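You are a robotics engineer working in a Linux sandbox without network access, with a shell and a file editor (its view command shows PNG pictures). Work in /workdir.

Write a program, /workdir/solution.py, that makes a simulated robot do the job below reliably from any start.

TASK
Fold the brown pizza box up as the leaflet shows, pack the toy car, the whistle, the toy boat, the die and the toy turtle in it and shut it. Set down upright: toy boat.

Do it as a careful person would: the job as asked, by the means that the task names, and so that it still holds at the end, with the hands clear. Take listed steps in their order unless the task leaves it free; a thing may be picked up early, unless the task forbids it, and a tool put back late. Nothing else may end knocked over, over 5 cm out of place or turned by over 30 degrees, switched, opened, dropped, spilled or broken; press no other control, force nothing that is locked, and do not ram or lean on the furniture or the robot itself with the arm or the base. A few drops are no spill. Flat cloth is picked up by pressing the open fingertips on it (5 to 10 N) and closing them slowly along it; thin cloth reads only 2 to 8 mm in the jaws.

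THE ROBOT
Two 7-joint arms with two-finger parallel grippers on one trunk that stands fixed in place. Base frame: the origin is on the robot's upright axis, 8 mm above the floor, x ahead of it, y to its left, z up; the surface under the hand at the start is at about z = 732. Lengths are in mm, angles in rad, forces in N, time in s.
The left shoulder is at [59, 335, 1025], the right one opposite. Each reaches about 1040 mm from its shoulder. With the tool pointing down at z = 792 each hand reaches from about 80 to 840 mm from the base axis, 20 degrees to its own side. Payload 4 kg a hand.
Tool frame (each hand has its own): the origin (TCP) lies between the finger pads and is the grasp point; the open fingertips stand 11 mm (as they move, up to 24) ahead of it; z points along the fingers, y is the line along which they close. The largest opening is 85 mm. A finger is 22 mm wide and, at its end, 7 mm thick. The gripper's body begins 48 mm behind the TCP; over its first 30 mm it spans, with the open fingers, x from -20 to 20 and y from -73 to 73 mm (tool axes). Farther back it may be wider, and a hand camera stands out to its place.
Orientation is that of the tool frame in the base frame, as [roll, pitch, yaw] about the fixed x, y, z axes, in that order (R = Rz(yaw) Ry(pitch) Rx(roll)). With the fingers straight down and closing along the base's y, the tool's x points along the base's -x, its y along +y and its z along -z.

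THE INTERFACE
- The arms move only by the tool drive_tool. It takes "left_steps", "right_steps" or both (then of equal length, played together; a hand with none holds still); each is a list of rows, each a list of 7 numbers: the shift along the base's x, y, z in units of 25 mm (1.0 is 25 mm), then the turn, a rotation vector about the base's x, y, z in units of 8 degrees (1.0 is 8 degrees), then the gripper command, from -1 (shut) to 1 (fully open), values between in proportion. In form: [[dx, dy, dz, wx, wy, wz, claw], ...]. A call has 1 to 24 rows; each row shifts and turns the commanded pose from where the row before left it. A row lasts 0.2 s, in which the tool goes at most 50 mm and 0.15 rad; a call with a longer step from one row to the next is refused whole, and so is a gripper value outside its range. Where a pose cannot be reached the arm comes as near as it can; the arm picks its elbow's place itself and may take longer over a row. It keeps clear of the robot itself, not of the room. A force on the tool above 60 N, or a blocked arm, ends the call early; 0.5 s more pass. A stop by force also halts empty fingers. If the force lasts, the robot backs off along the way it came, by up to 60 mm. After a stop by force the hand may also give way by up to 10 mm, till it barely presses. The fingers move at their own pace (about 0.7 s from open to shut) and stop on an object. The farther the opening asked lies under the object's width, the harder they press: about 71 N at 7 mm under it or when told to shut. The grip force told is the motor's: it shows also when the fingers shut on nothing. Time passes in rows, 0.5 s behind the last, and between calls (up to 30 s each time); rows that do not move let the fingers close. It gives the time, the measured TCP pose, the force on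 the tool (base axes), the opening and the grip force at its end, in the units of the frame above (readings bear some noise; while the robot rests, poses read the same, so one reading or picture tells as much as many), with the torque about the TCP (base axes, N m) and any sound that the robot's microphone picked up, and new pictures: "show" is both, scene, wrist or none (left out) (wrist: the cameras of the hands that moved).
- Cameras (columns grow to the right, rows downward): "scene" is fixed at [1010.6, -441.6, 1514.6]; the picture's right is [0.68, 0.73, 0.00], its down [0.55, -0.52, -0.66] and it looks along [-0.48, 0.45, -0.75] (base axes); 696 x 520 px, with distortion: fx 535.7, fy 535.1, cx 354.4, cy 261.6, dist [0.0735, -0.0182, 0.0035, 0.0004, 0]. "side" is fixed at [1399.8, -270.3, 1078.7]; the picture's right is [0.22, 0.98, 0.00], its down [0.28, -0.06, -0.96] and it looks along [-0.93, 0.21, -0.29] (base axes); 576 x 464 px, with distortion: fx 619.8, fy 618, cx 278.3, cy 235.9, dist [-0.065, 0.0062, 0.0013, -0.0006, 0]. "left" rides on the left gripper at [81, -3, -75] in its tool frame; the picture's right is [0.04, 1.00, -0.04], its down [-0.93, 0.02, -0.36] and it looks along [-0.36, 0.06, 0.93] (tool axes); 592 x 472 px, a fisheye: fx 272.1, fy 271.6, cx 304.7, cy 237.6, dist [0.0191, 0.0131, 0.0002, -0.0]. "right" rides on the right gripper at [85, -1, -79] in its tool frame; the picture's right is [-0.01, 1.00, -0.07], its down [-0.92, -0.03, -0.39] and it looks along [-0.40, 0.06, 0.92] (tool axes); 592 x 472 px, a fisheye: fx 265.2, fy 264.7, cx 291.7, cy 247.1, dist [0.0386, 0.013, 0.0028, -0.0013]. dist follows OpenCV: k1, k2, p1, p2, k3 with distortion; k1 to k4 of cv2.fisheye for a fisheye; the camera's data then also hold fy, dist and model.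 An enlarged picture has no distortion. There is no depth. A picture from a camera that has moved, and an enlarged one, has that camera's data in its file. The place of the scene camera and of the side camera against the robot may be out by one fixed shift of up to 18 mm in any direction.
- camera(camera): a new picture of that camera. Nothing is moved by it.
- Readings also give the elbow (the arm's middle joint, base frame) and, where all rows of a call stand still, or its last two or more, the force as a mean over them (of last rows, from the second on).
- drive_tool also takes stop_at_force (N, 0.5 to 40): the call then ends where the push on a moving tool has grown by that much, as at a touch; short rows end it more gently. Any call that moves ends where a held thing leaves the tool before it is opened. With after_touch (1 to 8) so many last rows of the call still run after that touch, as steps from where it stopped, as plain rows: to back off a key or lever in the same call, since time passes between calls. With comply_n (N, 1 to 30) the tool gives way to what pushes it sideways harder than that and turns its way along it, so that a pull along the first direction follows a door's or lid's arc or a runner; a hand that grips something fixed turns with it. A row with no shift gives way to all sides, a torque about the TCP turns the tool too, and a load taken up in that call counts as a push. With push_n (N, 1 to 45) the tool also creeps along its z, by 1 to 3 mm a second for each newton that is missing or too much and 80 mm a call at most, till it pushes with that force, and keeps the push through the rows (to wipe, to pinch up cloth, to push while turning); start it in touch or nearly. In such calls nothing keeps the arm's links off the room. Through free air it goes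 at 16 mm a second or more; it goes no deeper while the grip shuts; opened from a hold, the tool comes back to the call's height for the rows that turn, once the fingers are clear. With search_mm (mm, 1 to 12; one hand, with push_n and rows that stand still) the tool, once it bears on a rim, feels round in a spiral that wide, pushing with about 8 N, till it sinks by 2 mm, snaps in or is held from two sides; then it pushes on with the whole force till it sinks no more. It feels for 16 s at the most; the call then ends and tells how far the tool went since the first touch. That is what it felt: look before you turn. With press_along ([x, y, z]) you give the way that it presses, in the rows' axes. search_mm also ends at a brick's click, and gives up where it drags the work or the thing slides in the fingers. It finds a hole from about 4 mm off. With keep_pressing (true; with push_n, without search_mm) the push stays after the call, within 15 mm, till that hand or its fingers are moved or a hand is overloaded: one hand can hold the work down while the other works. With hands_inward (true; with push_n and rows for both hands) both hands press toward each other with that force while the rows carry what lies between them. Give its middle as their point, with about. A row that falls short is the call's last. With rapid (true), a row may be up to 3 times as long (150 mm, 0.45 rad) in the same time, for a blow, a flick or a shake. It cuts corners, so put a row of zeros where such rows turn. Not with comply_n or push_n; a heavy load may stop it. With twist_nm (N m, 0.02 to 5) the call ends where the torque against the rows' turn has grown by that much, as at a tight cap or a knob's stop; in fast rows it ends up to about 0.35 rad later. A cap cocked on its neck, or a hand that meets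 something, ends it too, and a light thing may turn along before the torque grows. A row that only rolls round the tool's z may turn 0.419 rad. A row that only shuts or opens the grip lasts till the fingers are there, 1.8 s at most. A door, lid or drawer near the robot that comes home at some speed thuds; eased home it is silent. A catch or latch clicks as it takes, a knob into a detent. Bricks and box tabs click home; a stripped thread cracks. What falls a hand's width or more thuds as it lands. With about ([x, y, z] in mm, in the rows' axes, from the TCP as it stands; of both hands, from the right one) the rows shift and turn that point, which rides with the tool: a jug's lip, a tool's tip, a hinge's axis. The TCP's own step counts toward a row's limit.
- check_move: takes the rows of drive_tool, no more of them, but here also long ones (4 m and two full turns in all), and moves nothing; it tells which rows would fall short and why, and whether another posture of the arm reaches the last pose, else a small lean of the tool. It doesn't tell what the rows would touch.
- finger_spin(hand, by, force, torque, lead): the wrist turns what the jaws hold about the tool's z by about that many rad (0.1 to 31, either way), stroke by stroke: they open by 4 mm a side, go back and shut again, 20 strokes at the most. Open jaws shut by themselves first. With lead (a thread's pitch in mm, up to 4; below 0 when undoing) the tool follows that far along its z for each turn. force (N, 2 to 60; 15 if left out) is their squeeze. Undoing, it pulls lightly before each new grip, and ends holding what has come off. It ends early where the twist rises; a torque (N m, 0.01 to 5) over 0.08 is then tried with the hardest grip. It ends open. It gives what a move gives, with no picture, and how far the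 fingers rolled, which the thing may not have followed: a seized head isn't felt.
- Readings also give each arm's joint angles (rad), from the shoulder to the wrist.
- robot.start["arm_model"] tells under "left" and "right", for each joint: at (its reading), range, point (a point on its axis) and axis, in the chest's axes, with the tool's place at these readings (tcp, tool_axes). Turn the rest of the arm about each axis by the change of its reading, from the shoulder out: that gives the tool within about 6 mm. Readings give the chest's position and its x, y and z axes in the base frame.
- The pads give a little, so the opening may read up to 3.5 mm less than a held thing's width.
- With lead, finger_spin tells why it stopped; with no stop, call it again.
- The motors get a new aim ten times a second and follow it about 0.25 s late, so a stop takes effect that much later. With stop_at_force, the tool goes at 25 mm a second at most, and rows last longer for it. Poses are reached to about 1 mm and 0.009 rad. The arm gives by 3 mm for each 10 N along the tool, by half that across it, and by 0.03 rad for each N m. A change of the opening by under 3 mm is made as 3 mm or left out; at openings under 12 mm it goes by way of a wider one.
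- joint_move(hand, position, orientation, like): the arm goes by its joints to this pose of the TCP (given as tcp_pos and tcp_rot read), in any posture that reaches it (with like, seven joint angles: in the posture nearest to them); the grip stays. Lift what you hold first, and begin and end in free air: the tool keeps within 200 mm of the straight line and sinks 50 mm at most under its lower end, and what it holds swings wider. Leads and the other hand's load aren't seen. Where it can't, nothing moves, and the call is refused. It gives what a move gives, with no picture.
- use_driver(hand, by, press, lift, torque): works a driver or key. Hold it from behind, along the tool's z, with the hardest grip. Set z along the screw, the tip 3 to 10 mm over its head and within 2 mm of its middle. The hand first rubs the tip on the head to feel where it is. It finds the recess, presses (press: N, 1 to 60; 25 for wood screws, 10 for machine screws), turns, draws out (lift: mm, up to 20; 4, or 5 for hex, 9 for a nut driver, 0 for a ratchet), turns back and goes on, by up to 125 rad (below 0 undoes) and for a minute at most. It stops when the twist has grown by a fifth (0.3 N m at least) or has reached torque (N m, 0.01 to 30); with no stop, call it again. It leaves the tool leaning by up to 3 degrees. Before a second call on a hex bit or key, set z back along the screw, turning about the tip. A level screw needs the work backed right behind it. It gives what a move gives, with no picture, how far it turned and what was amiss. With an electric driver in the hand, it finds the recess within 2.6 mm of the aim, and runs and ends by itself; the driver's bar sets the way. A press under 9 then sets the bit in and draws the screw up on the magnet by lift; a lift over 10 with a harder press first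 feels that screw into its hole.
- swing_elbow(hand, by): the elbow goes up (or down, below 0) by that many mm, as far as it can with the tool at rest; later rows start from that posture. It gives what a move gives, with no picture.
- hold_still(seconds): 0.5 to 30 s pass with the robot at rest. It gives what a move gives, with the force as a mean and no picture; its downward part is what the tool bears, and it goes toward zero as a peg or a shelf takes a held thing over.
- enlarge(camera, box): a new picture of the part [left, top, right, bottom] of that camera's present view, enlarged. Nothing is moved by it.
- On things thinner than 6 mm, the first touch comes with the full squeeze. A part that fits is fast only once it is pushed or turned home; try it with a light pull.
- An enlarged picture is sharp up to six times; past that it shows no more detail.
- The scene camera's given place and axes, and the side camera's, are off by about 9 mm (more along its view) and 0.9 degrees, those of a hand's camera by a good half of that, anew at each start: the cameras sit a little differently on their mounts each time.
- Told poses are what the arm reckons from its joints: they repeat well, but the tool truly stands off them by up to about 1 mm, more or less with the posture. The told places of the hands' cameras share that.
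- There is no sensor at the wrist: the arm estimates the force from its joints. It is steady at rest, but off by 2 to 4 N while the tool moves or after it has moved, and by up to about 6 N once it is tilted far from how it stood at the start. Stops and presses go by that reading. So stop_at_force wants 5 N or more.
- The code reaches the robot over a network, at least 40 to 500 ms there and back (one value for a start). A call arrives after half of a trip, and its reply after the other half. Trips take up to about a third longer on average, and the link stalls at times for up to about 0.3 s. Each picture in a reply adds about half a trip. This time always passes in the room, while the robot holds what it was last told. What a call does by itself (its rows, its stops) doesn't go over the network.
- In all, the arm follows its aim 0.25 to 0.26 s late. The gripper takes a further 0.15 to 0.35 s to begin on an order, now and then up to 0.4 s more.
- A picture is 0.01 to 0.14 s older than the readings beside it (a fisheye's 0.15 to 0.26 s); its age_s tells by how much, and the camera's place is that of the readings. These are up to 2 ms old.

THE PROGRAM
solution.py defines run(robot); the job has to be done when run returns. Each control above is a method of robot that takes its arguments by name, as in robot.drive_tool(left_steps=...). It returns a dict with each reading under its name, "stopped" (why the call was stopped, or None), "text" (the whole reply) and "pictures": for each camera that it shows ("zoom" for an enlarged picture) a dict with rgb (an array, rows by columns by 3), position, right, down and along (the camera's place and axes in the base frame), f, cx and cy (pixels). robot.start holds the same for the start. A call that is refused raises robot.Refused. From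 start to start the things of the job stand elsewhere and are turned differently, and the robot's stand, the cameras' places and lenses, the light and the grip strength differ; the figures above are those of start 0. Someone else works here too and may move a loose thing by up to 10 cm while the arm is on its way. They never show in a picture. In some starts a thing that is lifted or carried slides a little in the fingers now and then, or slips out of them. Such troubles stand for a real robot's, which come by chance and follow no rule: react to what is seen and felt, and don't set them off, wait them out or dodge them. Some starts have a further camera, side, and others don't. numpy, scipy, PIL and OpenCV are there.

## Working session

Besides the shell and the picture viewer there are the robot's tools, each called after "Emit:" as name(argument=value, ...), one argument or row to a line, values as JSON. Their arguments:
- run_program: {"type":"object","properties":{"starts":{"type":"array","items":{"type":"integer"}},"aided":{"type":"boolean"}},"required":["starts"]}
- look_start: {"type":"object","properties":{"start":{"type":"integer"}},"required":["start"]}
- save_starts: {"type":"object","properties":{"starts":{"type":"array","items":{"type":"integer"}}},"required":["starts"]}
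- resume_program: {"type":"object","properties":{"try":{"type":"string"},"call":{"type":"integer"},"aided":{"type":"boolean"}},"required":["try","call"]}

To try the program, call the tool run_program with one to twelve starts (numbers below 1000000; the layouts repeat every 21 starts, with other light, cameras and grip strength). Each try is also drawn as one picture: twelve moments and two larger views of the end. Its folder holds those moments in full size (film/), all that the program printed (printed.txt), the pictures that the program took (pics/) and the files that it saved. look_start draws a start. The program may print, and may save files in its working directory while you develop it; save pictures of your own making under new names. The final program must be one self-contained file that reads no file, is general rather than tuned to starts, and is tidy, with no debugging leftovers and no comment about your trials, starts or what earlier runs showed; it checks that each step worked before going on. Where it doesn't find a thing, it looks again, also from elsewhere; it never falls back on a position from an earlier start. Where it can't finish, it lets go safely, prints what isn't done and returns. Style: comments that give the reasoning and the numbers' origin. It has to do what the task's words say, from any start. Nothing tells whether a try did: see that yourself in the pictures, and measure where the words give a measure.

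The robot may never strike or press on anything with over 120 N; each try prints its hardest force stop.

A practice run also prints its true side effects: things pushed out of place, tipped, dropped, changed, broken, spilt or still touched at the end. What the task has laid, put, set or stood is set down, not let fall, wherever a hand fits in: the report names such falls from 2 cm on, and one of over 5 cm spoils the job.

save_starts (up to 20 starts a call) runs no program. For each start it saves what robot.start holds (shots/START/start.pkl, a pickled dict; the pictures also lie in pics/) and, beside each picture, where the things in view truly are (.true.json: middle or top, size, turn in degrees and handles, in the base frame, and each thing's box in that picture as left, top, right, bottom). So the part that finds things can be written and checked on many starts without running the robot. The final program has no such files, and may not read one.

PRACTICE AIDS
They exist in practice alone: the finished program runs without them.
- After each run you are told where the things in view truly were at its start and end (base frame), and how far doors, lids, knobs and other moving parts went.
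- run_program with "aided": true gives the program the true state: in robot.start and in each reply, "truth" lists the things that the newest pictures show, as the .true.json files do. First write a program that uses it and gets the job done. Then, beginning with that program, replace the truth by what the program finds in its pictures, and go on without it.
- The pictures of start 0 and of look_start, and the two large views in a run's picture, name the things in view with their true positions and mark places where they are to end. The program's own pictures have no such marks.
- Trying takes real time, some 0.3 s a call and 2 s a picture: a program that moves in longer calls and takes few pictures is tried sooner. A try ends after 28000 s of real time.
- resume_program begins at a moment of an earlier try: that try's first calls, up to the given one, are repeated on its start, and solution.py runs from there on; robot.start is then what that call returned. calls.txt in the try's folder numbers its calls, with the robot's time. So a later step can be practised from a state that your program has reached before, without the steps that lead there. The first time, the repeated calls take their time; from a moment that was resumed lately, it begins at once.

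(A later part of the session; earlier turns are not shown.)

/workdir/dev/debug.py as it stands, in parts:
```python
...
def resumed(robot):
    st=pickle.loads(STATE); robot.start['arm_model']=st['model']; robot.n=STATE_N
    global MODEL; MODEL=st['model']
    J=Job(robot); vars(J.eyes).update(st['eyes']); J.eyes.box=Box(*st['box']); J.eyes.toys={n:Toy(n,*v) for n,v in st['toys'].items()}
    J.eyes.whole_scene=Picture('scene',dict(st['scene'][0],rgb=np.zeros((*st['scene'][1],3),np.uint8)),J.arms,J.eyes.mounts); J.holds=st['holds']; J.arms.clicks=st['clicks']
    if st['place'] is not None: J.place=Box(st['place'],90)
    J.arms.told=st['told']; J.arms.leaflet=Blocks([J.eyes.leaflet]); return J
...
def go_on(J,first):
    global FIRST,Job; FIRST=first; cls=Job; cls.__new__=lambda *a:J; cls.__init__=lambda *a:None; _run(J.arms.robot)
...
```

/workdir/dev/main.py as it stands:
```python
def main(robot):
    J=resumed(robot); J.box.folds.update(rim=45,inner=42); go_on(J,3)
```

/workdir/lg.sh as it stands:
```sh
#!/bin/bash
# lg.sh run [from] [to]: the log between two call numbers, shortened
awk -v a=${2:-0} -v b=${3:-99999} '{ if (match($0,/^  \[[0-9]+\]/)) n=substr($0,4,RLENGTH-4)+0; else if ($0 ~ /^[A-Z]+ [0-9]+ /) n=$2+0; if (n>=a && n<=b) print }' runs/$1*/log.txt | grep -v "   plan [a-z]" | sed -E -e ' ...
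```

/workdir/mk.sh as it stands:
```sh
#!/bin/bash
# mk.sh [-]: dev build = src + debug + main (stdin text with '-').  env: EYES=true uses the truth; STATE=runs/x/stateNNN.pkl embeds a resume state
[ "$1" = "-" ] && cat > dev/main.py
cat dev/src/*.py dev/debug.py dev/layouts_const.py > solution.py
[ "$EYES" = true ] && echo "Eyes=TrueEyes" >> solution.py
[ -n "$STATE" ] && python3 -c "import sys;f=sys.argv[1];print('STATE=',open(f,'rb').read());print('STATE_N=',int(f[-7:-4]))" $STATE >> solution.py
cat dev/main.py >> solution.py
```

```bash
cd /workdir && cat dev/src/c_arms.py; cat dev/debug.py
```

```text
# ---------------------------------------------------------------------------------------
# The arms. A pose is (point between the fingertips, tool axes, opening).

DOWN = np.diag([-1.0, 1, -1])   # the tool's axes with the fingers straight down

# Balls that cover gripper, camera and wrist (tool x, y, z, radius), and balls that cover
# the arm (weights of shoulder, elbow and wrist, radius).
HAND_BALLS = vec((0, 40, -55, 32), (0, -40, -55, 32), (0, 0, -95, 46), (0, 0, -145, 48),
                 (0, 0, -195, 48), (0, 0, -250, 55), (-50, 0, -135, 36), (85, 0, -85, 28),
                 (55, 25, -150, 28), (55, -25, -150, 28))
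ARM_BALLS = vec((0, 0, 1, 62), (0, .2, .8, 52), (0, .4, .6, 48), (0, .6, .4, 50),
                (0, .8, .2, 55), (.25, .75, 0, 60), (.5, .5, 0, 55), (0, 1, 0, 72))
RADII = np.r_[HAND_BALLS[:, 3], ARM_BALLS[:, 3]]
WRIST = 309   # from the TCP back to the middle of the wrist

# A route's margin is its least gap in mm, or its least way to a joint's limit in 0.01 rad.
# The arm model is good to about 6 mm; more than 20 is not worth searching for.
LEAST_MARGIN, GOOD_MARGIN = 4, 20


def tip_ahead(opening):
    """How far the fingertips stand ahead of the TCP: they swing on links 57 mm long."""
    return np.sqrt(57.15 ** 2 - (opening / 2 - 5.3) ** 2) - 32.8


def upright(camera):
    """Tool axes with the fingers down and the camera on the given side."""
    return np.stack([camera, np.cross(camera, Z), -Z], axis=1)


def leaned(axes, way, degrees):
    """These tool axes with the hand's body leaned over that way."""
    return turn(np.cross(Z, way), degrees) @ axes


def coming_from(back, camera):
    """Tool axes with the hand's body that way from the tips, and the camera near that side."""
    x = unit(camera - back * (camera @ back))
    return np.stack([x, np.cross(x, back), -back], axis=1)


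def tilt_and_yaw(axes):
    normal = np.cross(axes[:, 2], Z)
    sine = np.linalg.norm(normal)
    tilt = normal / max(sine, 1e-9) * np.arctan2(sine, -axes[2, 2])
    level = Rotation.from_rotvec(-tilt).as_matrix() @ axes @ DOWN
    return tilt, heading(level[:, 0])


def shifted(pose, shift):
    return pose[0] + shift, pose[1], pose[2]


def opened(pose, opening):
    return pose[0], pose[1], opening


def rows_along(start, way, step=40, turn_step=0.14, long_way=False):
    """Cut a way into rows of (TCP, axes, opening). Tilt and yaw are blended apart, so a hand
    that turns round never leans more than at either end."""
    rows = []
    for (tip0, axes0, gap0), (tip1, axes1, gap1) in zip([start] + way, way):
        (tilt0, yaw0), (tilt1, yaw1) = tilt_and_yaw(axes0), tilt_and_yaw(axes1)
        spin = wrapped(yaw1 - yaw0)
        if long_way and abs(spin) > 1:
            spin -= 360 * np.sign(spin)
        angle = (1.05 * np.hypot(np.linalg.norm(tilt1 - tilt0), np.radians(spin))
                 + 0.3 * np.linalg.norm(np.cross(tilt0, tilt1)))
        count = int(max(1, np.ceil(np.linalg.norm(tip1 - tip0) / step - 1e-6),
                        np.ceil(angle / turn_step)))
        for part in np.arange(1, count + 1) / count:
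            axes = (Rotation.from_rotvec(tilt0 + (tilt1 - tilt0) * part).as_matrix()
                    @ turn(Z, yaw0 + spin * part) @ DOWN)
            gap = gap0 + (gap1 - gap0) * part
            rows.append((tip0 + (tip1 - tip0) * part - axes[:, 2] * tip_ahead(gap), axes, gap))
    return rows


def finger_points(opening):
    """Points along the gripper's edges, in the tool frame. The pads are 38 long, 22 wide and
    7.5 thick; behind them the links spread to the gripper's body."""
    back = np.arange(0, 105, 8)
    wide = np.interp(back, (38, 48), (11, 19))
    outer = opening / 2 + np.interp(back, (32, 48, 72, 100), (7.5, 22, 48 - opening / 4, 63 - opening / 2.6))
    return np.vstack([np.stack([x * wide, y * across, tip_ahead(opening) - back], axis=1)
                      for x in (1, -1) for y in (1, -1)
                      for across in (outer, np.full(len(back), opening / 2))])


class Chain:
    """One arm's joints, to try a route out before the arm goes along it."""

    def __init__(self, model, chest, chest_axes):
        to_base = np.array(chest_axes)
        self.rest, self.limits = np.array(model['at']), np.array(model['range'])
        self.points = model['point'] @ to_base + chest
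        self.spins = np.array([unit(axis) for axis in model['axis'] @ to_base])
        self.crosses = [np.cross(np.eye(3), spin) for spin in self.spins]
        self.tcp, self.tool = model['tcp'] @ to_base + chest, (model['tool_axes'] @ to_base).T
        self.shoulder = self.points[1]

    def forward(self, joints):
        """TCP, tool axes, and each joint's point and axis."""
        axes, shift = np.eye(3), np.zeros(3)
        points, spins = np.empty((7, 3)), np.empty((7, 3))
        for i, (angle, cross) in enumerate(zip(joints - self.rest, self.crosses)):
            points[i], spins[i] = axes @ self.points[i] + shift, axes @ self.spins[i]
            axes = axes + axes @ (np.sin(angle) * cross + (1 - np.cos(angle)) * cross @ cross)
            shift = points[i] - axes @ self.points[i]
        return axes @ self.tcp + shift, axes @ self.tool, points, spins

    def step(self, joints, tcp, tool):
        """The joints after a row, and their margin. The robot moves them as little as it can."""
        for _ in range(3):
            at, axes, points, spins = self.forward(joints)
            jacobian = np.vstack([np.cross(spins, at - points).T / 1000, spins.T])
            miss = np.r_[(tcp - at) / 1000, Rotation.from_matrix(tool @ axes.T).as_rotvec()]
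            joints = joints + jacobian.T @ np.linalg.solve(
                jacobian @ jacobian.T + 1e-4 * np.eye(6), miss)
            if np.linalg.norm(miss) < 0.01:
                break
        if np.linalg.norm(miss[:3]) > 0.02:
            return joints, -100
        return joints, 100 * min(min(joints - self.limits[:, 0]), min(self.limits[:, 1] - joints))

    def swing(self, joints, third):
        """Postures, 0.35 rad apart, that swing the elbow round with the tool at rest till the
        third joint reads so much. None if a limit is in the way."""
        tcp, tool = self.forward(joints)[:2]
        postures = [joints]
        for _ in range(80):
            if abs(joints[2] - third) < 0.03:
                return postures[1:] + ([] if joints is postures[-1] else [joints])
            push = np.clip(2 * (third - joints[2]), -0.3, 0.3)
            joints, margin = self.step(joints + push * np.eye(7)[2], tcp, tool)
            if margin < 3:
                break
            if abs(joints - postures[-1]).max() > 0.35:
                postures.append(joints)
        return None

    def balls(self, joints):
        tcp, tool, points, _ = self.forward(joints)
        return np.vstack([tcp + HAND_BALLS[:, :3] @ tool.T, ARM_BALLS[:, :3] @ points[[1, 3, 5]]])


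class Arms:
    """Moves the hands. Rows count from the commanded pose, which lies deeper than the measured
    one while a hand presses, so that pose is kept here."""

    def __init__(self, robot):
        self.robot, self.reading, self.clicks = robot, robot.start, 0
        self.chains = {hand: Chain(robot.start['arm_model'][hand], robot.start['chest position'],
                                   robot.start['chest axes']) for hand in HANDS}
        self.told = {hand: (*self.measured(hand), min(85, self.opening(hand))) for hand in HANDS}
        self.leaflet = None
        self.left_needs = None   # a y that the right elbow is to stay right of, for the left arm's sake

    def take(self, reply):
        self.reading = reply
        self.clicks += sum(line.count('click') for line in reply['text'].split('\n')
                           if line.startswith('heard'))

    def measured(self, hand):
        return (vec(*self.reading[hand + '_tcp_pos']),
                Rotation.from_euler('xyz', self.reading[hand + '_tcp_rot']).as_matrix())

    def opening(self, hand):
        return self.reading[hand + '_opening']

    def joints(self, hand):
        return vec(*self.reading[hand + '_joint angles'])

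    def force(self, hand):
        return vec(*self.reading[hand + '_contact_force'])

    def tip(self, hand):
        tcp, axes = self.measured(hand)
        return tcp + axes[:, 2] * tip_ahead(self.opening(hand))

    def pose(self, hand):
        tcp, axes, opening = self.told[hand]
        return tcp + axes[:, 2] * tip_ahead(opening), axes, opening

    def balls(self, hand):
        return self.chains[hand].balls(self.joints(hand))

    def wait(self, seconds):
        self.take(self.robot.hold_still(seconds=seconds))

    def steps(self, hand, rows, carrying=False):
        """Rows as drive_tool wants them, none longer than it allows. A hand that carries is told
        to shut, whatever opening its poses have."""
        steps = []
        for tcp, axes, opening in rows:
            was_at, was_turned, _ = self.told[hand]
            shift, spin = tcp - was_at, Rotation.from_matrix(axes @ was_turned.T).as_rotvec()
            shift = shift / max(1, np.linalg.norm(shift) / 49.5)
            spin = spin / max(1, np.linalg.norm(spin) / 0.148)
            steps.append(np.r_[shift / 25, np.degrees(spin) / 8,
                               -1 if carrying else np.clip(opening / 42.5 - 1, -1, 1)].tolist())
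            self.told[hand] = (was_at + shift, Rotation.from_rotvec(spin).as_matrix() @ was_turned,
                               opening)
        return steps

    def play(self, hand, rows, carrying=False, **feel):
        """Go through the rows. Returns whether a touch that was asked for ended them."""
        other, press = OTHER[hand], None
        while rows:
            steps = {hand + '_steps': self.steps(hand, rows[:24], carrying)}
            if press:
                steps[other + '_steps'] = self.steps(other, [press] * len(rows[:24]))
            self.take(self.robot.drive_tool(**steps, **feel))
            why, text = self.reading['stopped'], self.reading['text']
            if 'out of reach' in text or 'leant' in text:
                why = 'it cannot get there'
            if not why:
                rows, press = rows[24:], None
                continue
            # Any stop takes both hands' commanded poses back to where they are.
            press = self.told[other]
            self.told = {h: (*self.measured(h), self.told[h][2]) for h in HANDS}
            if feel and 'force' in why:
                return True
            if carrying or 'left the tool' not in why:
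                raise Failed(f'the {hand} hand was stopped: {why}')
            # Card that was only pushed has left the fingers: go on, with the other's press.
            rows = rows[max(1, int(re.search(r'row (\d+)', text).group(1)) - 1):]
        return False

    def follow(self, hand, way, step=40, **how):
        return self.play(hand, rows_along(self.pose(hand), list(way), step), **how)

    def shift(self, hand, shift, step=40, **how):
        return self.follow(hand, [shifted(self.pose(hand), shift)], step, **how)

    def grip(self, hand, opening):
        """Move the fingers with their tips staying level, and give the opening they get to."""
        self.follow(hand, [opened(self.pose(hand), opening)] * 2)
        return self.opening(hand)

    def hand_margin(self, hand, rows, things, carrying=False):
        """The part of the margin that needs no joints. Arm straight and arm folded, the wrist
        is 735 and 243 from the shoulder. Things on the table are known better than the arm's
        shape, so a gap to them counts 2.5 times. A toy that is carried reaches 26 from the tips."""
        margin = GOOD_MARGIN
        for tcp, axes, opening in rows:
            reach = np.linalg.norm(tcp - WRIST * axes[:, 2] - self.chains[hand].shoulder)
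            balls, radii = tcp + HAND_BALLS[:, :3] @ axes.T, HAND_BALLS[:, 3]
            margin = min(margin, 735 - reach, reach - 243, *(self.leaflet.distance(balls) - radii))
            if things:
                fingers = tcp + finger_points(opening) @ axes.T
                margin = min(margin, 2.5 * things.distance(fingers).min(),
                             2.5 * (things.distance(balls) - radii)[2:].min())
            if carrying:
                margin = min(margin, 2.5 * (things.distance(tcp[None] + 24 * axes[:, 2])[0] - 26))
            if margin < LEAST_MARGIN:
                break
        return margin

    def fits(self, hand, poses, things):
        rows = [(tip - axes[:, 2] * tip_ahead(opening), axes, opening) for tip, axes, opening in poses]
        return self.hand_margin(hand, rows, None) > 15 and self.hand_margin(hand, rows, things) > 7

    def arm_margin(self, hand, joints, rows, floor):
        """The margin of the joints, to the other arm and to the leaflet. The elbow is kept above
        the shoulder, where there is no furniture. Gives up under the floor."""
        chain, others, margin = self.chains[hand], self.balls(OTHER[hand]), GOOD_MARGIN
        for tcp, axes, _ in rows:
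            joints, to_limit = chain.step(joints, tcp, axes)
            balls = chain.balls(joints)
            apart = np.linalg.norm(balls[:, None] - others, axis=2) - RADII - RADII[:, None]
            margin = min(margin, to_limit, apart.min(), *(self.leaflet.distance(balls) - RADII),
                         (balls[-1, 2] - chain.shoulder[2] - 25) / 4)
            if margin < floor:
                break
        # For what comes next, the elbow had better not end up hanging over towards the other
        # arm, nor the forearm twisted far round.
        inwards = unit(np.cross(Z, balls[len(HAND_BALLS)] - chain.shoulder)) * (1 if hand == 'right' else -1)
        hanging, twisted = ((balls[-1] - chain.shoulder) @ inwards - 50) / 40, 6 * (abs(joints[4]) - 1.6)
        if hand == 'right' and self.left_needs is not None:
            hanging = max(hanging, (balls[-1, 1] - self.left_needs) / 3)
        return min(margin, GOOD_MARGIN - max(0, hanging) - max(0, twisted))

    def travels(self, hand, goal, things, carrying):
        """For either way of turning, the best of a straight way to the goal and some that rise at
        their ends, as (rows, margin, cost)."""
        ends = self.pose(hand), goal
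        low = min(tip[2] for tip, _, _ in ends)
        for long_way in (False, True):
            found = []
            for rises in ((), (50, 50), (110, 110), (180, 180), (150, 50), (50, 150)):
                way = [shifted(end, Z * max(0, low + rise - end[0][2])) for end, rise in zip(ends, rises)]
                rows = rows_along(ends[0], way + [goal], long_way=long_way)
                margin = self.hand_margin(hand, rows, things, carrying)
                found.append((rows, margin, 2 * long_way + sum(rises) / 200))
                if margin >= GOOD_MARGIN:
                    break
            yield max(found, key=lambda travel: travel[1] - travel[2])

    def prepare(self, hand, routes, things, touching=True, carrying=False):
        """Choose among routes, each a list of legs, each a list of poses; go to the first pose of
        the best and return its legs. Earlier routes are preferred. The way there keeps clear of
        the things, and so does a route that is not meant to touch them."""
        chain, joints = self.chains[hand], self.joints(hand)
        swings = [[]] + list(filter(None, (chain.swing(joints, j) for j in (0, .4, -.4, .8, -.8))))
        best, best_score, rank = None, -np.inf, -1
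        for legs in routes:
            first, *rest = itertools.chain(*legs)
            work = rows_along(first, [first] + rest, 60 if touching else 15, 0.25)
            work_margin = self.hand_margin(hand, work, None if touching else things)
            if work_margin < LEAST_MARGIN:
                continue
            rank += 1
            dislike = 3 * np.sqrt(rank)
            if GOOD_MARGIN - dislike <= best_score:
                break
            if work_margin - dislike <= best_score:
                continue
            for (rows, travel_margin, cost), (k, swing) in itertools.product(
                    self.travels(hand, first, things, carrying), enumerate(swings)):
                cost += dislike + k / 3
                floor, margin = max(LEAST_MARGIN, best_score + cost), min(work_margin, travel_margin)
                if margin > floor:
                    margin = min(margin, self.arm_margin(hand, ([joints] + swing)[-1], rows + work, floor))
                if margin > floor:
                    best, best_score = (legs, rows, swing), margin - cost
        if not best:
            raise NoWay(f'the {hand} hand has no clear way')
        legs, rows, swing = best
        tcp, axes, _ = self.told[hand]
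        for posture in swing:
            self.take(self.robot.joint_move(
                hand=hand, position=tcp.tolist(), like=posture.tolist(),
                orientation=Rotation.from_matrix(axes).as_euler('xyz').tolist()))
        self.play(hand, rows, carrying)
        self.score = best_score, rank, len(rows), len(swing)  #DEV
        return legs




# ======================= DEV ONLY =======================
import builtins, sys, pickle, traceback, time
np.set_printoptions(precision=1, suppress=True, linewidth=200)
def log(*a):
    with open('log.txt','a') as f: builtins.print(*a,file=f)
TRUE={'front wall':'front','wall top':'rim','inner wall':'inner','back wall':'back','lid':'lid','lid flap':'flap'}
for _w,_s in (('right',1),('left',-1)):
    for _n in ('side','front ear','back ear','lid wing'): TRUE[_w+' '+_n]=(_n.replace('lid ',''),_s)
def short(k): return k[:2] if isinstance(k,str) else ''.join(w[0] for w in k[0].split())+'+-'[k[1]<0]
def truth(r):
    t=r.get('truth') or []
    if isinstance(t,dict): t=t['things']
    return {x['name'].replace('brown pizza box ',''):x for x in t}
def angles(r):
    T=truth(r); b=T.get('brown pizza box')
    return (f"box{[round(v) for v in b['centre']]} {b['yaw']:.0f} t{b['tilt']} " if b else '')+' '.join(f"{short(k)}={T[n]['now']:.0f}" for n,k in TRUE.items() if n in T and abs(T[n]['now'])>0.6)
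def caller():
    f=sys._getframe(2)
    names=[]
    while f:
        if isinstance(f.f_locals.get('self'),Job) and f.f_code.co_name!='fold' and not f.f_code.co_name.startswith(('start','<','repeat','approach','done')): names.append(f.f_code.co_name)
        f=f.f_back
    return '<'.join(names[:2])
_take=Arms.take
def take(s,reply):
    _take(s,reply)
    extra=[l for l in reply['text'].split('\n') if l and not l.startswith(('left_','right_','chest','clock','left joints','right joints','truth','stops so far','hardest press'))]
    if extra: log('   !',' | '.join(extra)[:260])
Arms.take=take
_play=Arms.play
def play(s,hand,rows,*a,**k):
    try: return _play(s,hand,rows,*a,**k)
    finally:
        B=JOB.eyes.box
        if B is not None: log(f"  [{s.robot.n}] {caller()}",hand[0],B.local(s.tip(hand)),'err',(s.tip(hand)-s.pose(hand)[0])@B.axes,'F',s.force(hand)@B.axes,'oF',(s.force(OTHER[hand])@B.axes).round(),'g',s.opening(hand),s.joints(hand) if s.robot.fake else angles(s.reading))
        if any(n in caller() for n in SNAP): zoom(JOB.eyes)
Arms.play=play
_prepare=Arms.prepare
def parts(s,hand,q,rows,things):
    ch=s.chains[hand]; oth=s.balls(OTHER[hand]); W={}
    def put(n,v,i):
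        if v<W.get(n,(20,))[0]: W[n]=(round(v),i)
    for i,(p,R,g) in enumerate(rows):
        if q is None:
            re_=np.linalg.norm(p-WRIST*R[:,2]-ch.shoulder); b=p+HAND_BALLS[:,:3]@R.T
            put('far',735-re_,i); put('near',re_-243,i); d=s.leaflet.distance(b)-HAND_BALLS[:,3]; put('leaf%d'%d.argmin(),d.min(),i)
            if things: put('fing',2.5*things.distance(p+finger_points(g)@R.T).min(),i); d=things.distance(b)-HAND_BALLS[:,3]; d[:2]=99; put('ball%d'%d.argmin(),2.5*d.min(),i)
        else:
            q,m=ch.step(q,p,R); b=ch.balls(q); j=np.minimum(q-ch.limits[:,0],ch.limits[:,1]-q).argmin()+1; put('j%d'%j,m,i)
            if m<-30: break
            d=np.linalg.norm(b[:,None]-oth,axis=2)-RADII-RADII[:,None]; put('oth%d/%d'%np.unravel_index(d.argmin(),d.shape),d.min(),i)
            d=s.leaflet.distance(b)-RADII; put('leaf%d'%d.argmin(),d.min(),i); put('elb',(b[-1,2]-1050)/4,i)
    return min([v[0] for v in W.values()]+[20]),' '.join(f'{n}={v[0]}@{v[1]}' for n,v in sorted(W.items(),key=lambda x:x[1])[:3])+f' /{len(rows)}'
def why(s,hand,routes,things,touching=True,carrying=False):
    ch=s.chains[hand]; q=s.joints(hand); sw=[[]]+list(filter(None,(ch.swing(q,j) for j in (0,.4,-.4,.8,-.8)))); out=[]
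    for i,legs in enumerate(routes):
        first,*rest=itertools.chain(*legs); work=rows_along(first,[first]+rest,60 if touching else 15,.25); m,t=parts(s,hand,None,work,None if touching else things)
        if m<-20: out.append((m,f'why {i} work {t}')); continue
        best=(-999,'')
        for rows,_,_ in s.travels(hand,first,things,carrying):
            m2,t2=parts(s,hand,None,rows,things); m3,t3=max(parts(s,hand,([q]+w)[-1],rows+work,None) for w in sw)
            out.append((min(m,m2,m3)-(100 if 'j7=-' in t3 else 0)+m3/1000,f'why {i} work {t} travel {t2} arm {t3}'))
    for m,t in sorted(out,reverse=True)[:2]: log('      ',t)
def prepare(s,hand,routes,*a,**k):
    t=time.process_time(); routes,copy=itertools.tee(routes)
    try: r=_prepare(s,hand,routes,*a,**k)
    except Failed as e:
        log('   plan FAILED',caller(),hand,e)
        if 'clear way' in str(e): why(s,hand,list(copy),*a,**k)
        raise
    log('   plan',caller(),hand,'score %.0f rank %d rows %d swing %d'%s.score,'cpu %.1f'%(time.process_time()-t)); return r
Arms.prepare=prepare
class Counted:
    def __init__(s,r): s.r=r; s.n=0; s.start=r.start; s.Refused=r.Refused; s.fake=type(r).__name__=='Fake'
    def __getattr__(s,name):
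        f=getattr(s.r,name)
        def g(**k): s.n+=1; return f(**k)
        return g
def zoom(E): return E.close_up(E.box(0,60,30),290)
def trace(e): return ' > '.join(f'{f.name}:{f.lineno}' for f in traceback.extract_tb(e.__traceback__) if f.name not in('prepare','start','play','repeat'))
SEED=0; FIRST=0; SEEN={}; PICS={}
_picture=Eyes.picture
def picture(s,camera,reply=None):
    reply=reply or s.robot.camera(camera=camera); SEEN.update(truth(reply)); p=dict(*reply['pictures'].values()); p['png']=cv2.imencode('.png',p.pop('rgb'))[1]; PICS[camera]=p
    return _picture(s,camera,reply)
Eyes.picture=picture
def watched(name,tag,report):
    f=getattr(Eyes,name)
    def g(s,*a):
        SEEN.clear(); PICS.clear(); before=s.box and dict(origin=s.box.origin.copy(),yaw=s.box.yaw,folds=dict(s.box.folds),toys={n:(t.foot,t.yaw) for n,t in s.toys.items()},mounts=dict(s.mounts),foot=s.leaflet_foot); r='FAILED'; t=time.process_time()
        try: r=f(s,*a); return r
        finally:
            if PICS: pickle.dump(dict(tag=tag,args=[list(x) if x is TOYS else x for x in a],pics=PICS,truth=SEEN,reading={k:v for k,v in s.arms.reading.items() if k not in('pictures','truth')},**(before or {})),open(f'look{s.robot.n:03d}.pkl','wb'))
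            log(tag.upper(),s.robot.n,'%.0fs'%s.arms.reading['clock'],'cpu%.0f'%(time.process_time()-t),report(s,r,*a) if s.box else '', r if isinstance(r,str) else '')
            if s.calibrated: save_state()
    setattr(Eyes,name,g)
def box_report(s,r,expect=()):
    B=s.box; o=f"{B.origin} {wrapped(B.yaw):.1f} ag{np.round(np.array(getattr(s,'scores',0))*100)}"; b=SEEN.get('brown pizza box'); T={k:SEEN[n]['now'] for n,k in TRUE.items() if n in SEEN}
    if b: o+=f" err{(B.origin-b['centre'])[:2]} {wrapped(B.yaw-b['yaw']):.1f}"
    if isinstance(expect,(dict,tuple)): o+=''.join(f" {short(k)}={B.folds[k]:.0f}"+(f"/{T[k]:.0f}" if k in T else '') for k in PANELS if k in expect or k=='back' and B.folds[k])
    return o
def toy_report(s,r,names=TOYS):
    o=''
    for n in names:
        if n in s.toys:
            t=s.toys[n]; o+=f" {n[-4:]}{t.foot[:2].round()} {t.yaw:.0f}"; m=90 if n=='die' else 180
            if n in SEEN: o+=f" err{(t.foot-SEEN[n]['centre'])[:2].round()} {(t.yaw-SEEN[n]['yaw']+m/2)%m-m/2:.0f} t{SEEN[n]['tilt']}"
    return o+(f' s{s.scores:.2f}' if np.ndim(s.scores)==0 else '')+(f' MISSING {r}' if r else '')
for _n,_t,_r in (('first_look','first',box_report),('keep_view','view',box_report),('calibrate','cal',lambda s,r,*a:box_report(s,r,0)+toy_report(s,0)),('look','look',box_report),('find_toys','toys',toy_report),('funnel','funnel',lambda s,r:r)): watched(_n,_t,_r)
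class TrueEyes(Eyes):
    """for the kinematic stand-in only"""
    def first_look(s):
        T=truth(s.robot.start); b=T['brown pizza box']; s.box=Box([*b['centre'][:2],b['foot_top_z'][0]],b['yaw'])
        key=min(LAYOUTS,key=lambda k:np.hypot(k[0]-b['centre'][0],k[1]-b['centre'][1])); L=dict(LAYOUTS[key]); L.update(T)
        l=L['box leaflet']; s.leaflet_foot=vec(*l['centre'][:2],s.box.origin[2])-96*turn(Z,l['yaw'])[:,1]; s.leaflet=leaflet_block(s.leaflet_foot,l['yaw'])
        for n in TOYS: s.toys[n]=Toy(n,vec(*L[n]['centre'][:2],s.box.origin[2]),L[n]['yaw'])
        if SEED:
            g=np.random.default_rng(SEED); B=Blocks(s.box.blocks()+[s.leaflet])
            for n in TOYS:
                for _ in range(200):
                    f=s.toys[n].foot+g.uniform(0,100)*towards(X,Y,g.uniform(0,360))
                    if B.distance(f[None])[0]>30 and 290<f[0]<940 and f[1]<s.leaflet_foot[1]-10 and min(np.linalg.norm(f-t.foot) for m,t in s.toys.items() if m!=n)>55: s.toys[n]=Toy(n,f,g.uniform(0,360)); break
            log('TOYS',{n:(t.foot[:2],round(t.yaw)) for n,t in s.toys.items()})
    def keep_view(s,hand): pass
    def calibrate(s,table=None): s.calibrated=bool(table)
    def look(s,expect={}): s.box.folds.update(expect)
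    def find_toys(s,names): return [n for n in names if n not in s.toys or s.box.folds["lid"]]
    def funnel(s): return vec(0,0,24)
def save_state():
    E=JOB.eyes; d={k:v for k,v in vars(E).items() if k not in('robot','arms','box','toys','views','last','whole_scene')}; W=E.whole_scene
    pickle.dump(dict(eyes=d,scene=({k:v for k,v in W.data.items() if k!='rgb'},W.robot.shape),box=(E.box.origin,E.box.yaw,E.box.folds),toys={n:(t.foot,t.yaw) for n,t in E.toys.items()},told=JOB.arms.told,model=MODEL,holds=JOB.holds,place=JOB.place and JOB.place.origin,clicks=JOB.arms.clicks),open(f'state{JOB.arms.robot.n:03d}.pkl','wb'))
SNAP=()
_init=Job.__init__
def init(s,robot):
    global JOB; JOB=s; _init(s,robot)
Job.__init__=init
def resumed(robot):
    st=pickle.loads(STATE); robot.start['arm_model']=st['model']; robot.n=STATE_N
    global MODEL; MODEL=st['model']
    J=Job(robot); vars(J.eyes).update(st['eyes']); J.eyes.box=Box(*st['box']); J.eyes.toys={n:Toy(n,*v) for n,v in st['toys'].items()}
    J.eyes.whole_scene=Picture('scene',dict(st['scene'][0],rgb=np.zeros((*st['scene'][1],3),np.uint8)),J.arms,J.eyes.mounts); J.holds=st['holds']; J.arms.clicks=st['clicks']
    if st['place'] is not None: J.place=Box(st['place'],90)
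    J.arms.told=st['told']; J.arms.leaflet=Blocks([J.eyes.leaflet]); return J
main=_run=run
def go_on(J,first):
    global FIRST,Job; FIRST=first; cls=Job; cls.__new__=lambda *a:J; cls.__init__=lambda *a:None; _run(J.arms.robot)
def run(robot):
    global MODEL; MODEL=robot.start.get('arm_model'); robot=Counted(robot)
    try: main(robot)
    except Failed as e:
        if robot.fake: raise
        log('STUCK',e,' > '.join(f'{f.name}:{f.lineno}' for f in traceback.extract_tb(e.__traceback__))); zoom(JOB.eyes)
def stepwise():
    _f=Arms.follow
    def follow(s,hand,way,step=40,**how):
        r=False
        for p in way: r=_f(s,hand,[p],step,**how)
        return r
    Arms.follow=follow
```

```bash
cd /workdir && ls runs | tail -20; ls runs/046_start1019/*.pkl | grep state | tr '\n' ' '; grep -c . /tmp/stress.txt; grep -B0 -A4 RETRY /tmp/stress.txt | cut -c1-150 | head -60; STATE=runs/046_start1019/state147.pkl ./mk.sh - <<E
def main(robot):
    J=resumed(robot); go_on(J,3)
E
```

```text
041_start1032
041_start1036
041_start1039
042_start1032
043_start1032
044_start1028
045_start1036
046_start1009
046_start1012
046_start1013
046_start1014
046_start1017
046_start1019
047_start1013
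048_start1013
049_start1019
050_start1019
051_start1019
052_start1019
053_start1019
runs/046_start1019/state023.pkl runs/046_start1019/state027.pkl runs/046_start1019/state033.pkl runs/046_start1019/state039.pkl runs/046_start1019/state051.pkl runs/046_start1019/state055.pkl runs/046_start1019/state063.pkl runs/046_start1019/state069.pkl runs/046_start1019/state081.pkl runs/046_start1019/state089.pkl runs/046_start1019/state095.pkl runs/046_start1019/state103.pkl runs/046_start1019/state111.pkl runs/046_start1019/state119.pkl runs/046_start1019/state125.pkl runs/046_start1019/state133.pkl runs/046_start1019/state141.pkl runs/046_start1019/state147.pkl runs/046_start1019/state156.pkl runs/046_start1019/state162.pkl runs/046_start1019/state173.pkl runs/046_start1019/state189.pkl runs/046_start1019/state195.pkl runs/046_start1019/state201.pkl runs/046_start1019/state212.pkl runs/046_start1019/state218.pkl runs/046_start1019/state235.pkl runs/046_start1019/state243.pkl runs/046_start1019/state249.pkl runs/046_start1019/state260.pkl runs/046_start1019/state266.pkl runs/046_start1019/state283.pkl runs/046_start1019/state287.pkl runs/046_start1019/state292.pkl runs/046_start1019/state297.pkl runs/046_start1019/state307.pkl runs/046_start1019/state313.pkl runs/046_start1019/state323.pkl runs/046_start1019/state329.pkl runs/046_start1019/state339.pkl runs/046_start1019/state345.pkl runs/046_start1019/state355.pkl runs/046_start1019/state361.pkl 103
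    RETRY pack_toy ('toy turtle',) it did not come out right | pinch_wing<square_wing right 8; carry<pack_toy right 8; FAILED carry<pack_toy right the
111 617s 252 calls cpu 5 ok | 
112 625s 252 calls cpu 5 ok | 
113 603s 241 calls cpu 4 ok | carry<pack_toy right 8
114 631s 251 calls cpu 5 ok | 
--
    RETRY pack_toy ('toy car',) it did not come out right | FAILED carry<pack_toy right the
118 620s 243 calls cpu 5 ok | 
119 491s 213 calls cpu 3 ok
    RETRY pack_toy ('toy car',) the left hand has no clear way pack_toy:1881 > carry:1875
    RETRY pack_toy ('toy car',) the toy car is not to be seen <lambda>:1906 > unpacked:1902 > find_toys:1258
    RETRY pack_toy ('toy car',) the toy car is not to be seen <lambda>:1906 > unpacked:1902 > find_toys:1258 | FAILED carry<pack_toy left the; FAILED 
120 620s 253 calls cpu 4 ok | 
200 633s 264 calls cpu 5 ok
    RETRY pack_toy ('toy boat',) it did not come out right | carry<pack_toy right 8; take_toy<pack_toy right 8; FAILED carry<pack_toy right the; carry
201 611s 243 calls cpu 4 ok | carry<pack_toy left 8
202 625s 245 calls cpu 4 ok | carry<pack_toy right 8
203 614s 241 calls cpu 4 ok | carry<pack_toy right 8
204 610s 247 calls cpu 4 ok | 
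--
    RETRY pack_toy ('toy car',) the right hand has no clear way pack_toy:1871 > take_toy:1856
    RETRY pack_toy ('toy car',) the right hand has no clear way pack_toy:1871 > take_toy:1856
    RETRY pack_toy ('toy car',) the right hand has no clear way pack_toy:1871 > take_toy:1856 | FAILED take_toy<pack_toy right the; FAILED take_toy<pa
216 601s 240 calls cpu 4 ok | carry<pack_toy right 4
217 629s 251 calls cpu 5 ok | 
218 621s 244 calls cpu 4 ok | carry<pack_toy left 6
219 608s 251 calls cpu 4 ok | 
--
    RETRY pack_toy ('whistle',) the right hand has no clear way pack_toy:1871 > take_toy:1856
    RETRY pack_toy ('whistle',) the right hand has no clear way pack_toy:1871 > take_toy:1856
    RETRY pack_toy ('whistle',) the right hand has no clear way pack_toy:1871 > take_toy:1856 | FAILED take_toy<pack_toy right the; FAILED take_toy<pa
317 626s 255 calls cpu 5 ok | 
318 621s 240 calls cpu 4 ok | 
319 494s 209 calls cpu 4 ok
    why 0 work  /12 travel  /19 arm  /31
--
    RETRY pack_toy ('toy car',) the left hand has no clear way pack_toy:1881 > carry:1875 | FAILED carry<pack_toy left the; FAILED carry<pack_toy left
320 617s 250 calls cpu 4 ok | carry<pack_toy right 8
400 612s 242 calls cpu 4 ok | 
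401 609s 238 calls cpu 4 ok | 
402 611s 252 calls cpu 4 ok | carry<pack_toy right 8
--
    RETRY pack_toy ('toy turtle',) it did not come out right | FAILED carry<pack_toy right the
410 616s 255 calls cpu 4 ok | pinch_wing<square_wing right 7; carry<pack_toy right 8
411 607s 251 calls cpu 4 ok | 
412 624s 250 calls cpu 5 ok | 
413 619s 245 calls cpu 4 ok | 
--
    RETRY pack_toy ('toy car',) the left hand has no clear way pack_toy:1881 > carry:1875 | FAILED carry<pack_toy left the; FAILED carry<pack_toy left
420 614s 247 calls cpu 4 ok | carry<pack_toy right 8; carry<pack_toy right 7
```

Emit:
resume_program(
  try="046_start1019",
  call=147,
  aided=true,
)

```text
start 1019: the program ran to its end; ended at 914 s after 415 calls; force stops 0; side effects: none; picture: runs/054_start1019/film.png
truly, at the start (base frame, mm): brown pizza box middle [601.0, -168.0, 740.0], turned 94.0 degrees; toy car middle [314.0, -14.0, 749.0], turned 123.0 degrees; brown pizza box inside top [600.0, -168.0, 741.0], turned 94.0 degrees; whistle middle [515.0, 1.0, 747.0], turned 0.0 degrees; toy boat middle [792.0, -68.0, 752.0], turned -107.0 degrees; die middle [827.0, -126.0, 750.0], turned -22.0 degrees; toy turtle middle [367.0, 9.0, 747.0], turned 174.0 degrees; brown pizza box left back ear middle [507.0, -276.0, 740.0], turned to 0.0 degrees (shut 90.0, open 0.0); brown pizza box back wall middle [499.0, -175.0, 740.0], turned to -0.0 degrees (shut 90.0, open 0.0); brown pizza box left lid wing middle [406.0, -273.0, 740.0], turned to 0.0 degrees (shut 90.0, open 0.0); brown pizza box lid middle [403.0, -181.0, 740.0], turned to 0.0 degrees (shut 90.0, open 0.0); brown pizza box left side middle [608.0, -270.0, 740.0], turned to 0.0 degrees (shut 90.0, open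 0.0); brown pizza box right back ear middle [494.0, -73.0, 740.0], turned to 0.0 degrees (shut 90.0, open 0.0); box leaflet middle [622.0, 125.0, 871.0], turned -7.0 degrees; brown pizza box right lid wing middle [394.0, -89.0, 740.0], turned to 0.0 degrees (shut 90.0, open 0.0); brown pizza box lid flap middle [310.0, -187.0, 740.0], turned to 0.0 degrees (shut 90.0, open 0.0)
truly, at the end (base frame, mm): brown pizza box middle [574.0, -181.0, 740.0], turned 92.0 degrees; brown pizza box inside top [572.0, -181.0, 741.0], turned 92.0 degrees; toy boat middle [606.0, -211.0, 755.0], turned -179.0 degrees; die middle [566.0, -180.0, 753.0], turned -87.0 degrees; box leaflet middle [622.0, 125.0, 871.0], turned -7.0 degrees; brown pizza box left back ear middle [498.0, -242.0, 760.0], turned to 90.5 degrees (shut 90.0, open 0.0); brown pizza box left side middle [577.0, -263.0, 760.0], turned to 89.3 degrees (shut 90.0, open 0.0); brown pizza box left lid wing middle [573.0, -258.0, 763.0], turned to 92.0 degrees (shut 90.0, open 0.0); folded orange t-shirt middle [512.0, 380.0, 769.0], turned 84.0 degrees; folded orange t-shirt middle [502.0, 377.0, 748.0], turned 82.0 degrees; brown pizza box back wall middle [492.0, -184.0, 760.0], turned to 88.2 degrees (shut 90.0, open 0.0); brown pizza box lid middle [568.0, -181.0, 779.0], turned to 93.4 degrees (shut 90.0, open 0.0); brown pizza box left front ear middle [654.0, -234.0, 760.0], turned to 89.5 degrees (shut 90.0, open 0.0)
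truly, parts that move: brown pizza box left back ear turns from 90 (shut) to 0 (open) degrees: 0 at the start, 0 to 91.7 on the way, 90.5 at the end; brown pizza box back wall turns from 90 (shut) to 0 (open) degrees: -0 at the start, -0.4 to 89.9 on the way, 88.2 at the end; brown pizza box left lid wing turns from 90 (shut) to 0 (open) degrees: 0 at the start, -0.5 to 156.8 on the way, 92 at the end; brown pizza box lid turns from 90 (shut) to 0 (open) degrees: 0 at the start, -0.9 to 93.4 on the way, 93.4 at the end; brown pizza box left side turns from 90 (shut) to 0 (open) degrees: 0 at the start, 0 to 89.7 on the way, 89.3 at the end; brown pizza box right back ear turns from 90 (shut) to 0 (open) degrees: 0 at the start, 0 to 90.7 on the way, 89.4 at the end; brown pizza box right lid wing turns from 90 (shut) to 0 (open) degrees: 0 at the start, 0 to 151.5 on the way, 87.2 at the end; brown pizza box lid flap turns from 90 (shut) to 0 (open) degrees: 0 at the start, -1.2 to 124.4 on the way, 86.5 at the end
```

```bash
cd /workdir; python3 dev/summ.py 054; W=170 ./lg.sh 054_start1019 147 200
```

```text
== 054_start1019
LOOK 249 414s cpu5 [572.7 -177.2 738.1] 90.7 ag[41.] err[0.7 0.8] 0.7 ba=33 w+=88/86
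RETRY pinch_wing ('right',) it did not come out right
RETRY pack_toy ('whistle',) the right hand did not get hold of the whistle pack_toy:1871 > take_toy:1863 > pinch:1168
 ! stopped in row 3 (right hand): the held thing left the tool; the commanded pose is now the measured one
 ! stopped in row 3 (right hand): the held thing left the tool; the commanded pose is now the measured one
TOYS 558 car[524. -139.] 180 err[-1. 5.] -2 t0 die[564. -176.] 88 err[-2. 4.] -5 t0 rtle[526. -217.] 180 err[-1. 4.] -1 t0  s0.00 MISSING ['toy car', 'whistle', 'toy boat', 'die', 'toy turtle']
  least ag 41.0 toy 0.0 s+=88/90 fr=92/85 fr=92/89 fl=56/63 w+=56/58 w+=88/86 w-=58/58 w-=84/85 w-=82/85 w-=92/93 li=90/93
 [148] let_go<hold_side l [45. -0.6 12.5] err [-0.7 -1.3 0.5] F [-1.6 -0.1 0.1] g 0.0 box[603, -169, 740] 94 t0 s+=75 fe+=84 s-=87 fe-=84
 [149] draw_back<let_go l [74.8 0.5 75.6] err [-0.5 -0.2 0.1] F [-1.1 1.2 -0.2] g 0.0 box[603, -169, 740] 94 t0 s+=75 fe+=84 s-=87 fe-=84
 [150] hover<stand_aside r [-164.9 39.8 129.6] err [0.1 -0.2 -0.4] F [0.1 -0.6 -1.5] g 0.0 box[603, -169, 740] 94 t0 s+=75 fe+=84 s-=87 fe-=84
 [152] hold_side<roll_front l [83.1 28.1 69.9] err [-0.4 -1.9 -0.1] F [-2.4 0.3 -0.9] g 37.2 box[603, -169, 740] 94 t0 s+=75 fe+=84 s-=87 fe-=84
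LOOK 156 236s cpu0 [605.5 -167.7 738.1] 94.0 ag[57.] err[2.5 1.3] 0.0 
 [157] hold_side<roll_front l [80.2 29. 13.5] err [-0.9 -0.9 -0.5] F [-2.7 0.5 0.7] g 37.2 box[603, -169, 740] 94 t0 s+=75 fe+=84 s-=87 fe-=84
 [158] pinch<hold_side l [80.7 28.4 14.1] err [-0.4 -1.6 0.1] F [-1.8 0.6 0.1] g 2.9 box[604, -169, 740] 94 t0 fe+=84 s-=87 fe-=84
LOOK 162 240s cpu1 [605.6 -167.6 738.1] 93.9 ag[60.] err[1.6 1.4] -0.1/90 
 [164] roll_front<fold_front r [-114.4 -160.3 70.7] err [0.6 -0.2 0.7] F [0.8 -2.3 -2.3] g 0.0 box[603, -169, 740] 94 t0 fe+=84 s-=87 fe-=84
 [165] roll_front<fold_front r [-104.9 -159.9 11.8] err [0.1 0.2 -0.2] F [-1.1 -1.8 -2.3] g 0.0 box[603, -169, 740] 94 t0 fe+=84 s-=87 fe-=84
 [166] roll_front<fold_front l [80.3 33.1 50.1] err [-0.6 -1.4 -0. ] F [-1.1 0.4 -0.4] g 2.9 box[601, -169, 773] 94 t9 ba=2 s+=85 fe+=84 s-=87 fe-=84
 [167] roll_front<fold_front r [-66.2 -160. 12.5] err [-0.2 0.2 0.5] F [-0.3 -2.6 -3.2] g 0.0 box[601, -168, 773] 95 t9 ba=2 s+=85 fe+=84 s-=87 fe-=84
 [168] roll_front<fold_front l [80.7 28.1 15.4] err [-0.2 -2.2 1.4] F [-1.2 -0.2 2.1] g 3.1 box[605, -169, 747] 94 t4 fr=12 ri=5 in=4 ba=2 s+=92 fe+=84 s-=87 fe-=84
 [169] roll_front<fold_front r [-44.2 -94.1 73.6] err [-0.2 -0.1 0.1] F [-1.2 -1.9 -2. ] g 0.0 box[604, -169, 743] 94 t2 fr=85 ri=5 in=4 ba=1 s-=86
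LOOK 173 258s cpu3 [604.6 -166.5 738.1] 94.1 ag[52.] err[0.6 2.5] 0.1 fr=92/85 
 [175] roll_front<fold_front r [-44.6 -72.6 43.3] err [0.9 -0.9 4.2] F [1. -0.5 4.5] g 44.4 box[599, -170, 740] 92 t0 fr=91 ri=82 in=8 fe-=98
 [176] roll_front<fold_front r [-42. -75. 8.5] err [3.5 3.8 0.5] F [2.8 3.7 0.6] g 22.8 box[607, -168, 740] 95 t0 fr=88 ri=94 in=65
 [177] roll_front<fold_front r [-42. -75. 8.6] err [3.5 3.8 0.6] F [2.7 4. 1.1] g 22.8 box[607, -168, 740] 95 t0 fr=88 ri=94 in=65
 [178] roll_front<fold_front r [-44.4 -78.1 8.9] err [1.2 0.7 0.9] F [1.8 2.3 2.9] g 9.2 box[604, -170, 740] 94 t0 fr=90 ri=72 in=108
 [179] pinch<roll_front r [-44.4 -78.1 8.9] err [1.2 0.6 0.9] F [1.7 2. 2.3] g 9.2 box[604, -169, 740] 94 t0 fr=90 ri=72 in=108
 [180] draw_back<roll_front r [-45.6 -78.5 8.5] err [-0.1 0.3 0.5] F [-0. -0.4 -0.7] g 30.4 box[604, -168, 740] 94 t0 fr=90 ri=73 in=106
 [181] draw_back<roll_front r [-54. -78.3 78.5] err [0.1 0.5 1. ] F [0.8 -1.7 -1.5] g 30.4 box[604, -169, 740] 94 t0 fr=90 ri=74 in=104
 [182] roll_front<fold_front r [-45.5 -78.4 52.1] err [0. 0.4 0.1] F [1. -1.1 -1.3] g 0.0 box[604, -169, 740] 94 t0 fr=90 ri=75 in=104
 ! heard: click, click
 [183] roll_front<fold_front r [-45.5 -78.3 45.6] err [0. 0.5 10.6] F [0.5 4.8 12.6] g 0.0 box[604, -169, 740] 94 t0 fr=89 ri=81 in=98
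 [184] roll_front<fold_front r [-45.6 -78.2 96. ] err [-0.1 0.6 1. ] F [0.2 -1.1 -0.4] g 0.0 box[604, -169, 740] 94 t0 fr=89 ri=81 in=98
 [185] draw_back<let_go l [79.8 27.7 14. ] err [-0. -1.4 -0. ] F [-0.5 -0.2 0.6] g 14.8 box[604, -169, 740] 94 t0 fr=89 ri=81 in=98
 [186] draw_back<let_go l [79.7 40.5 83.3] err [-0.1 -0.8 0.3] F [-1.5 -0.4 0.5] g 14.8 box[604, -169, 740] 94 t0 fr=89 ri=81 in=98
LOOK 190 288s cpu1 [605.2 -167.2 738.1] 94.3 ag[56.] err[1.2 1.8] 0.3 fr=92/89 
 [192] hover<park l [374.9 177.2 321. ] err [0.7 -0.7 1. ] F [-0.7 0.3 -0.3] g 0.0 box[604, -169, 740] 94 t0 fr=89 ri=81 in=98
TOYS 196 300s cpu2 car[314. -13.] 304 err[0. 1.] 1 t0 stle[516. 2.] 356 err[1. 1.] -4 t0 boat[793. -67.] 252 err[1. 1.] -1 t0 die[828. -124.] 68 err[1. 2.] 0 t0 rtle[368.
 [198] turn_round<fold_flap r [-39.8 -77.6 81.5] err [0.2 0.4 -0.5] F [-0.6 -1.1 -1.5] g 36.0 box[604, -169, 740] 94 t0 fr=89 ri=81 in=98
```

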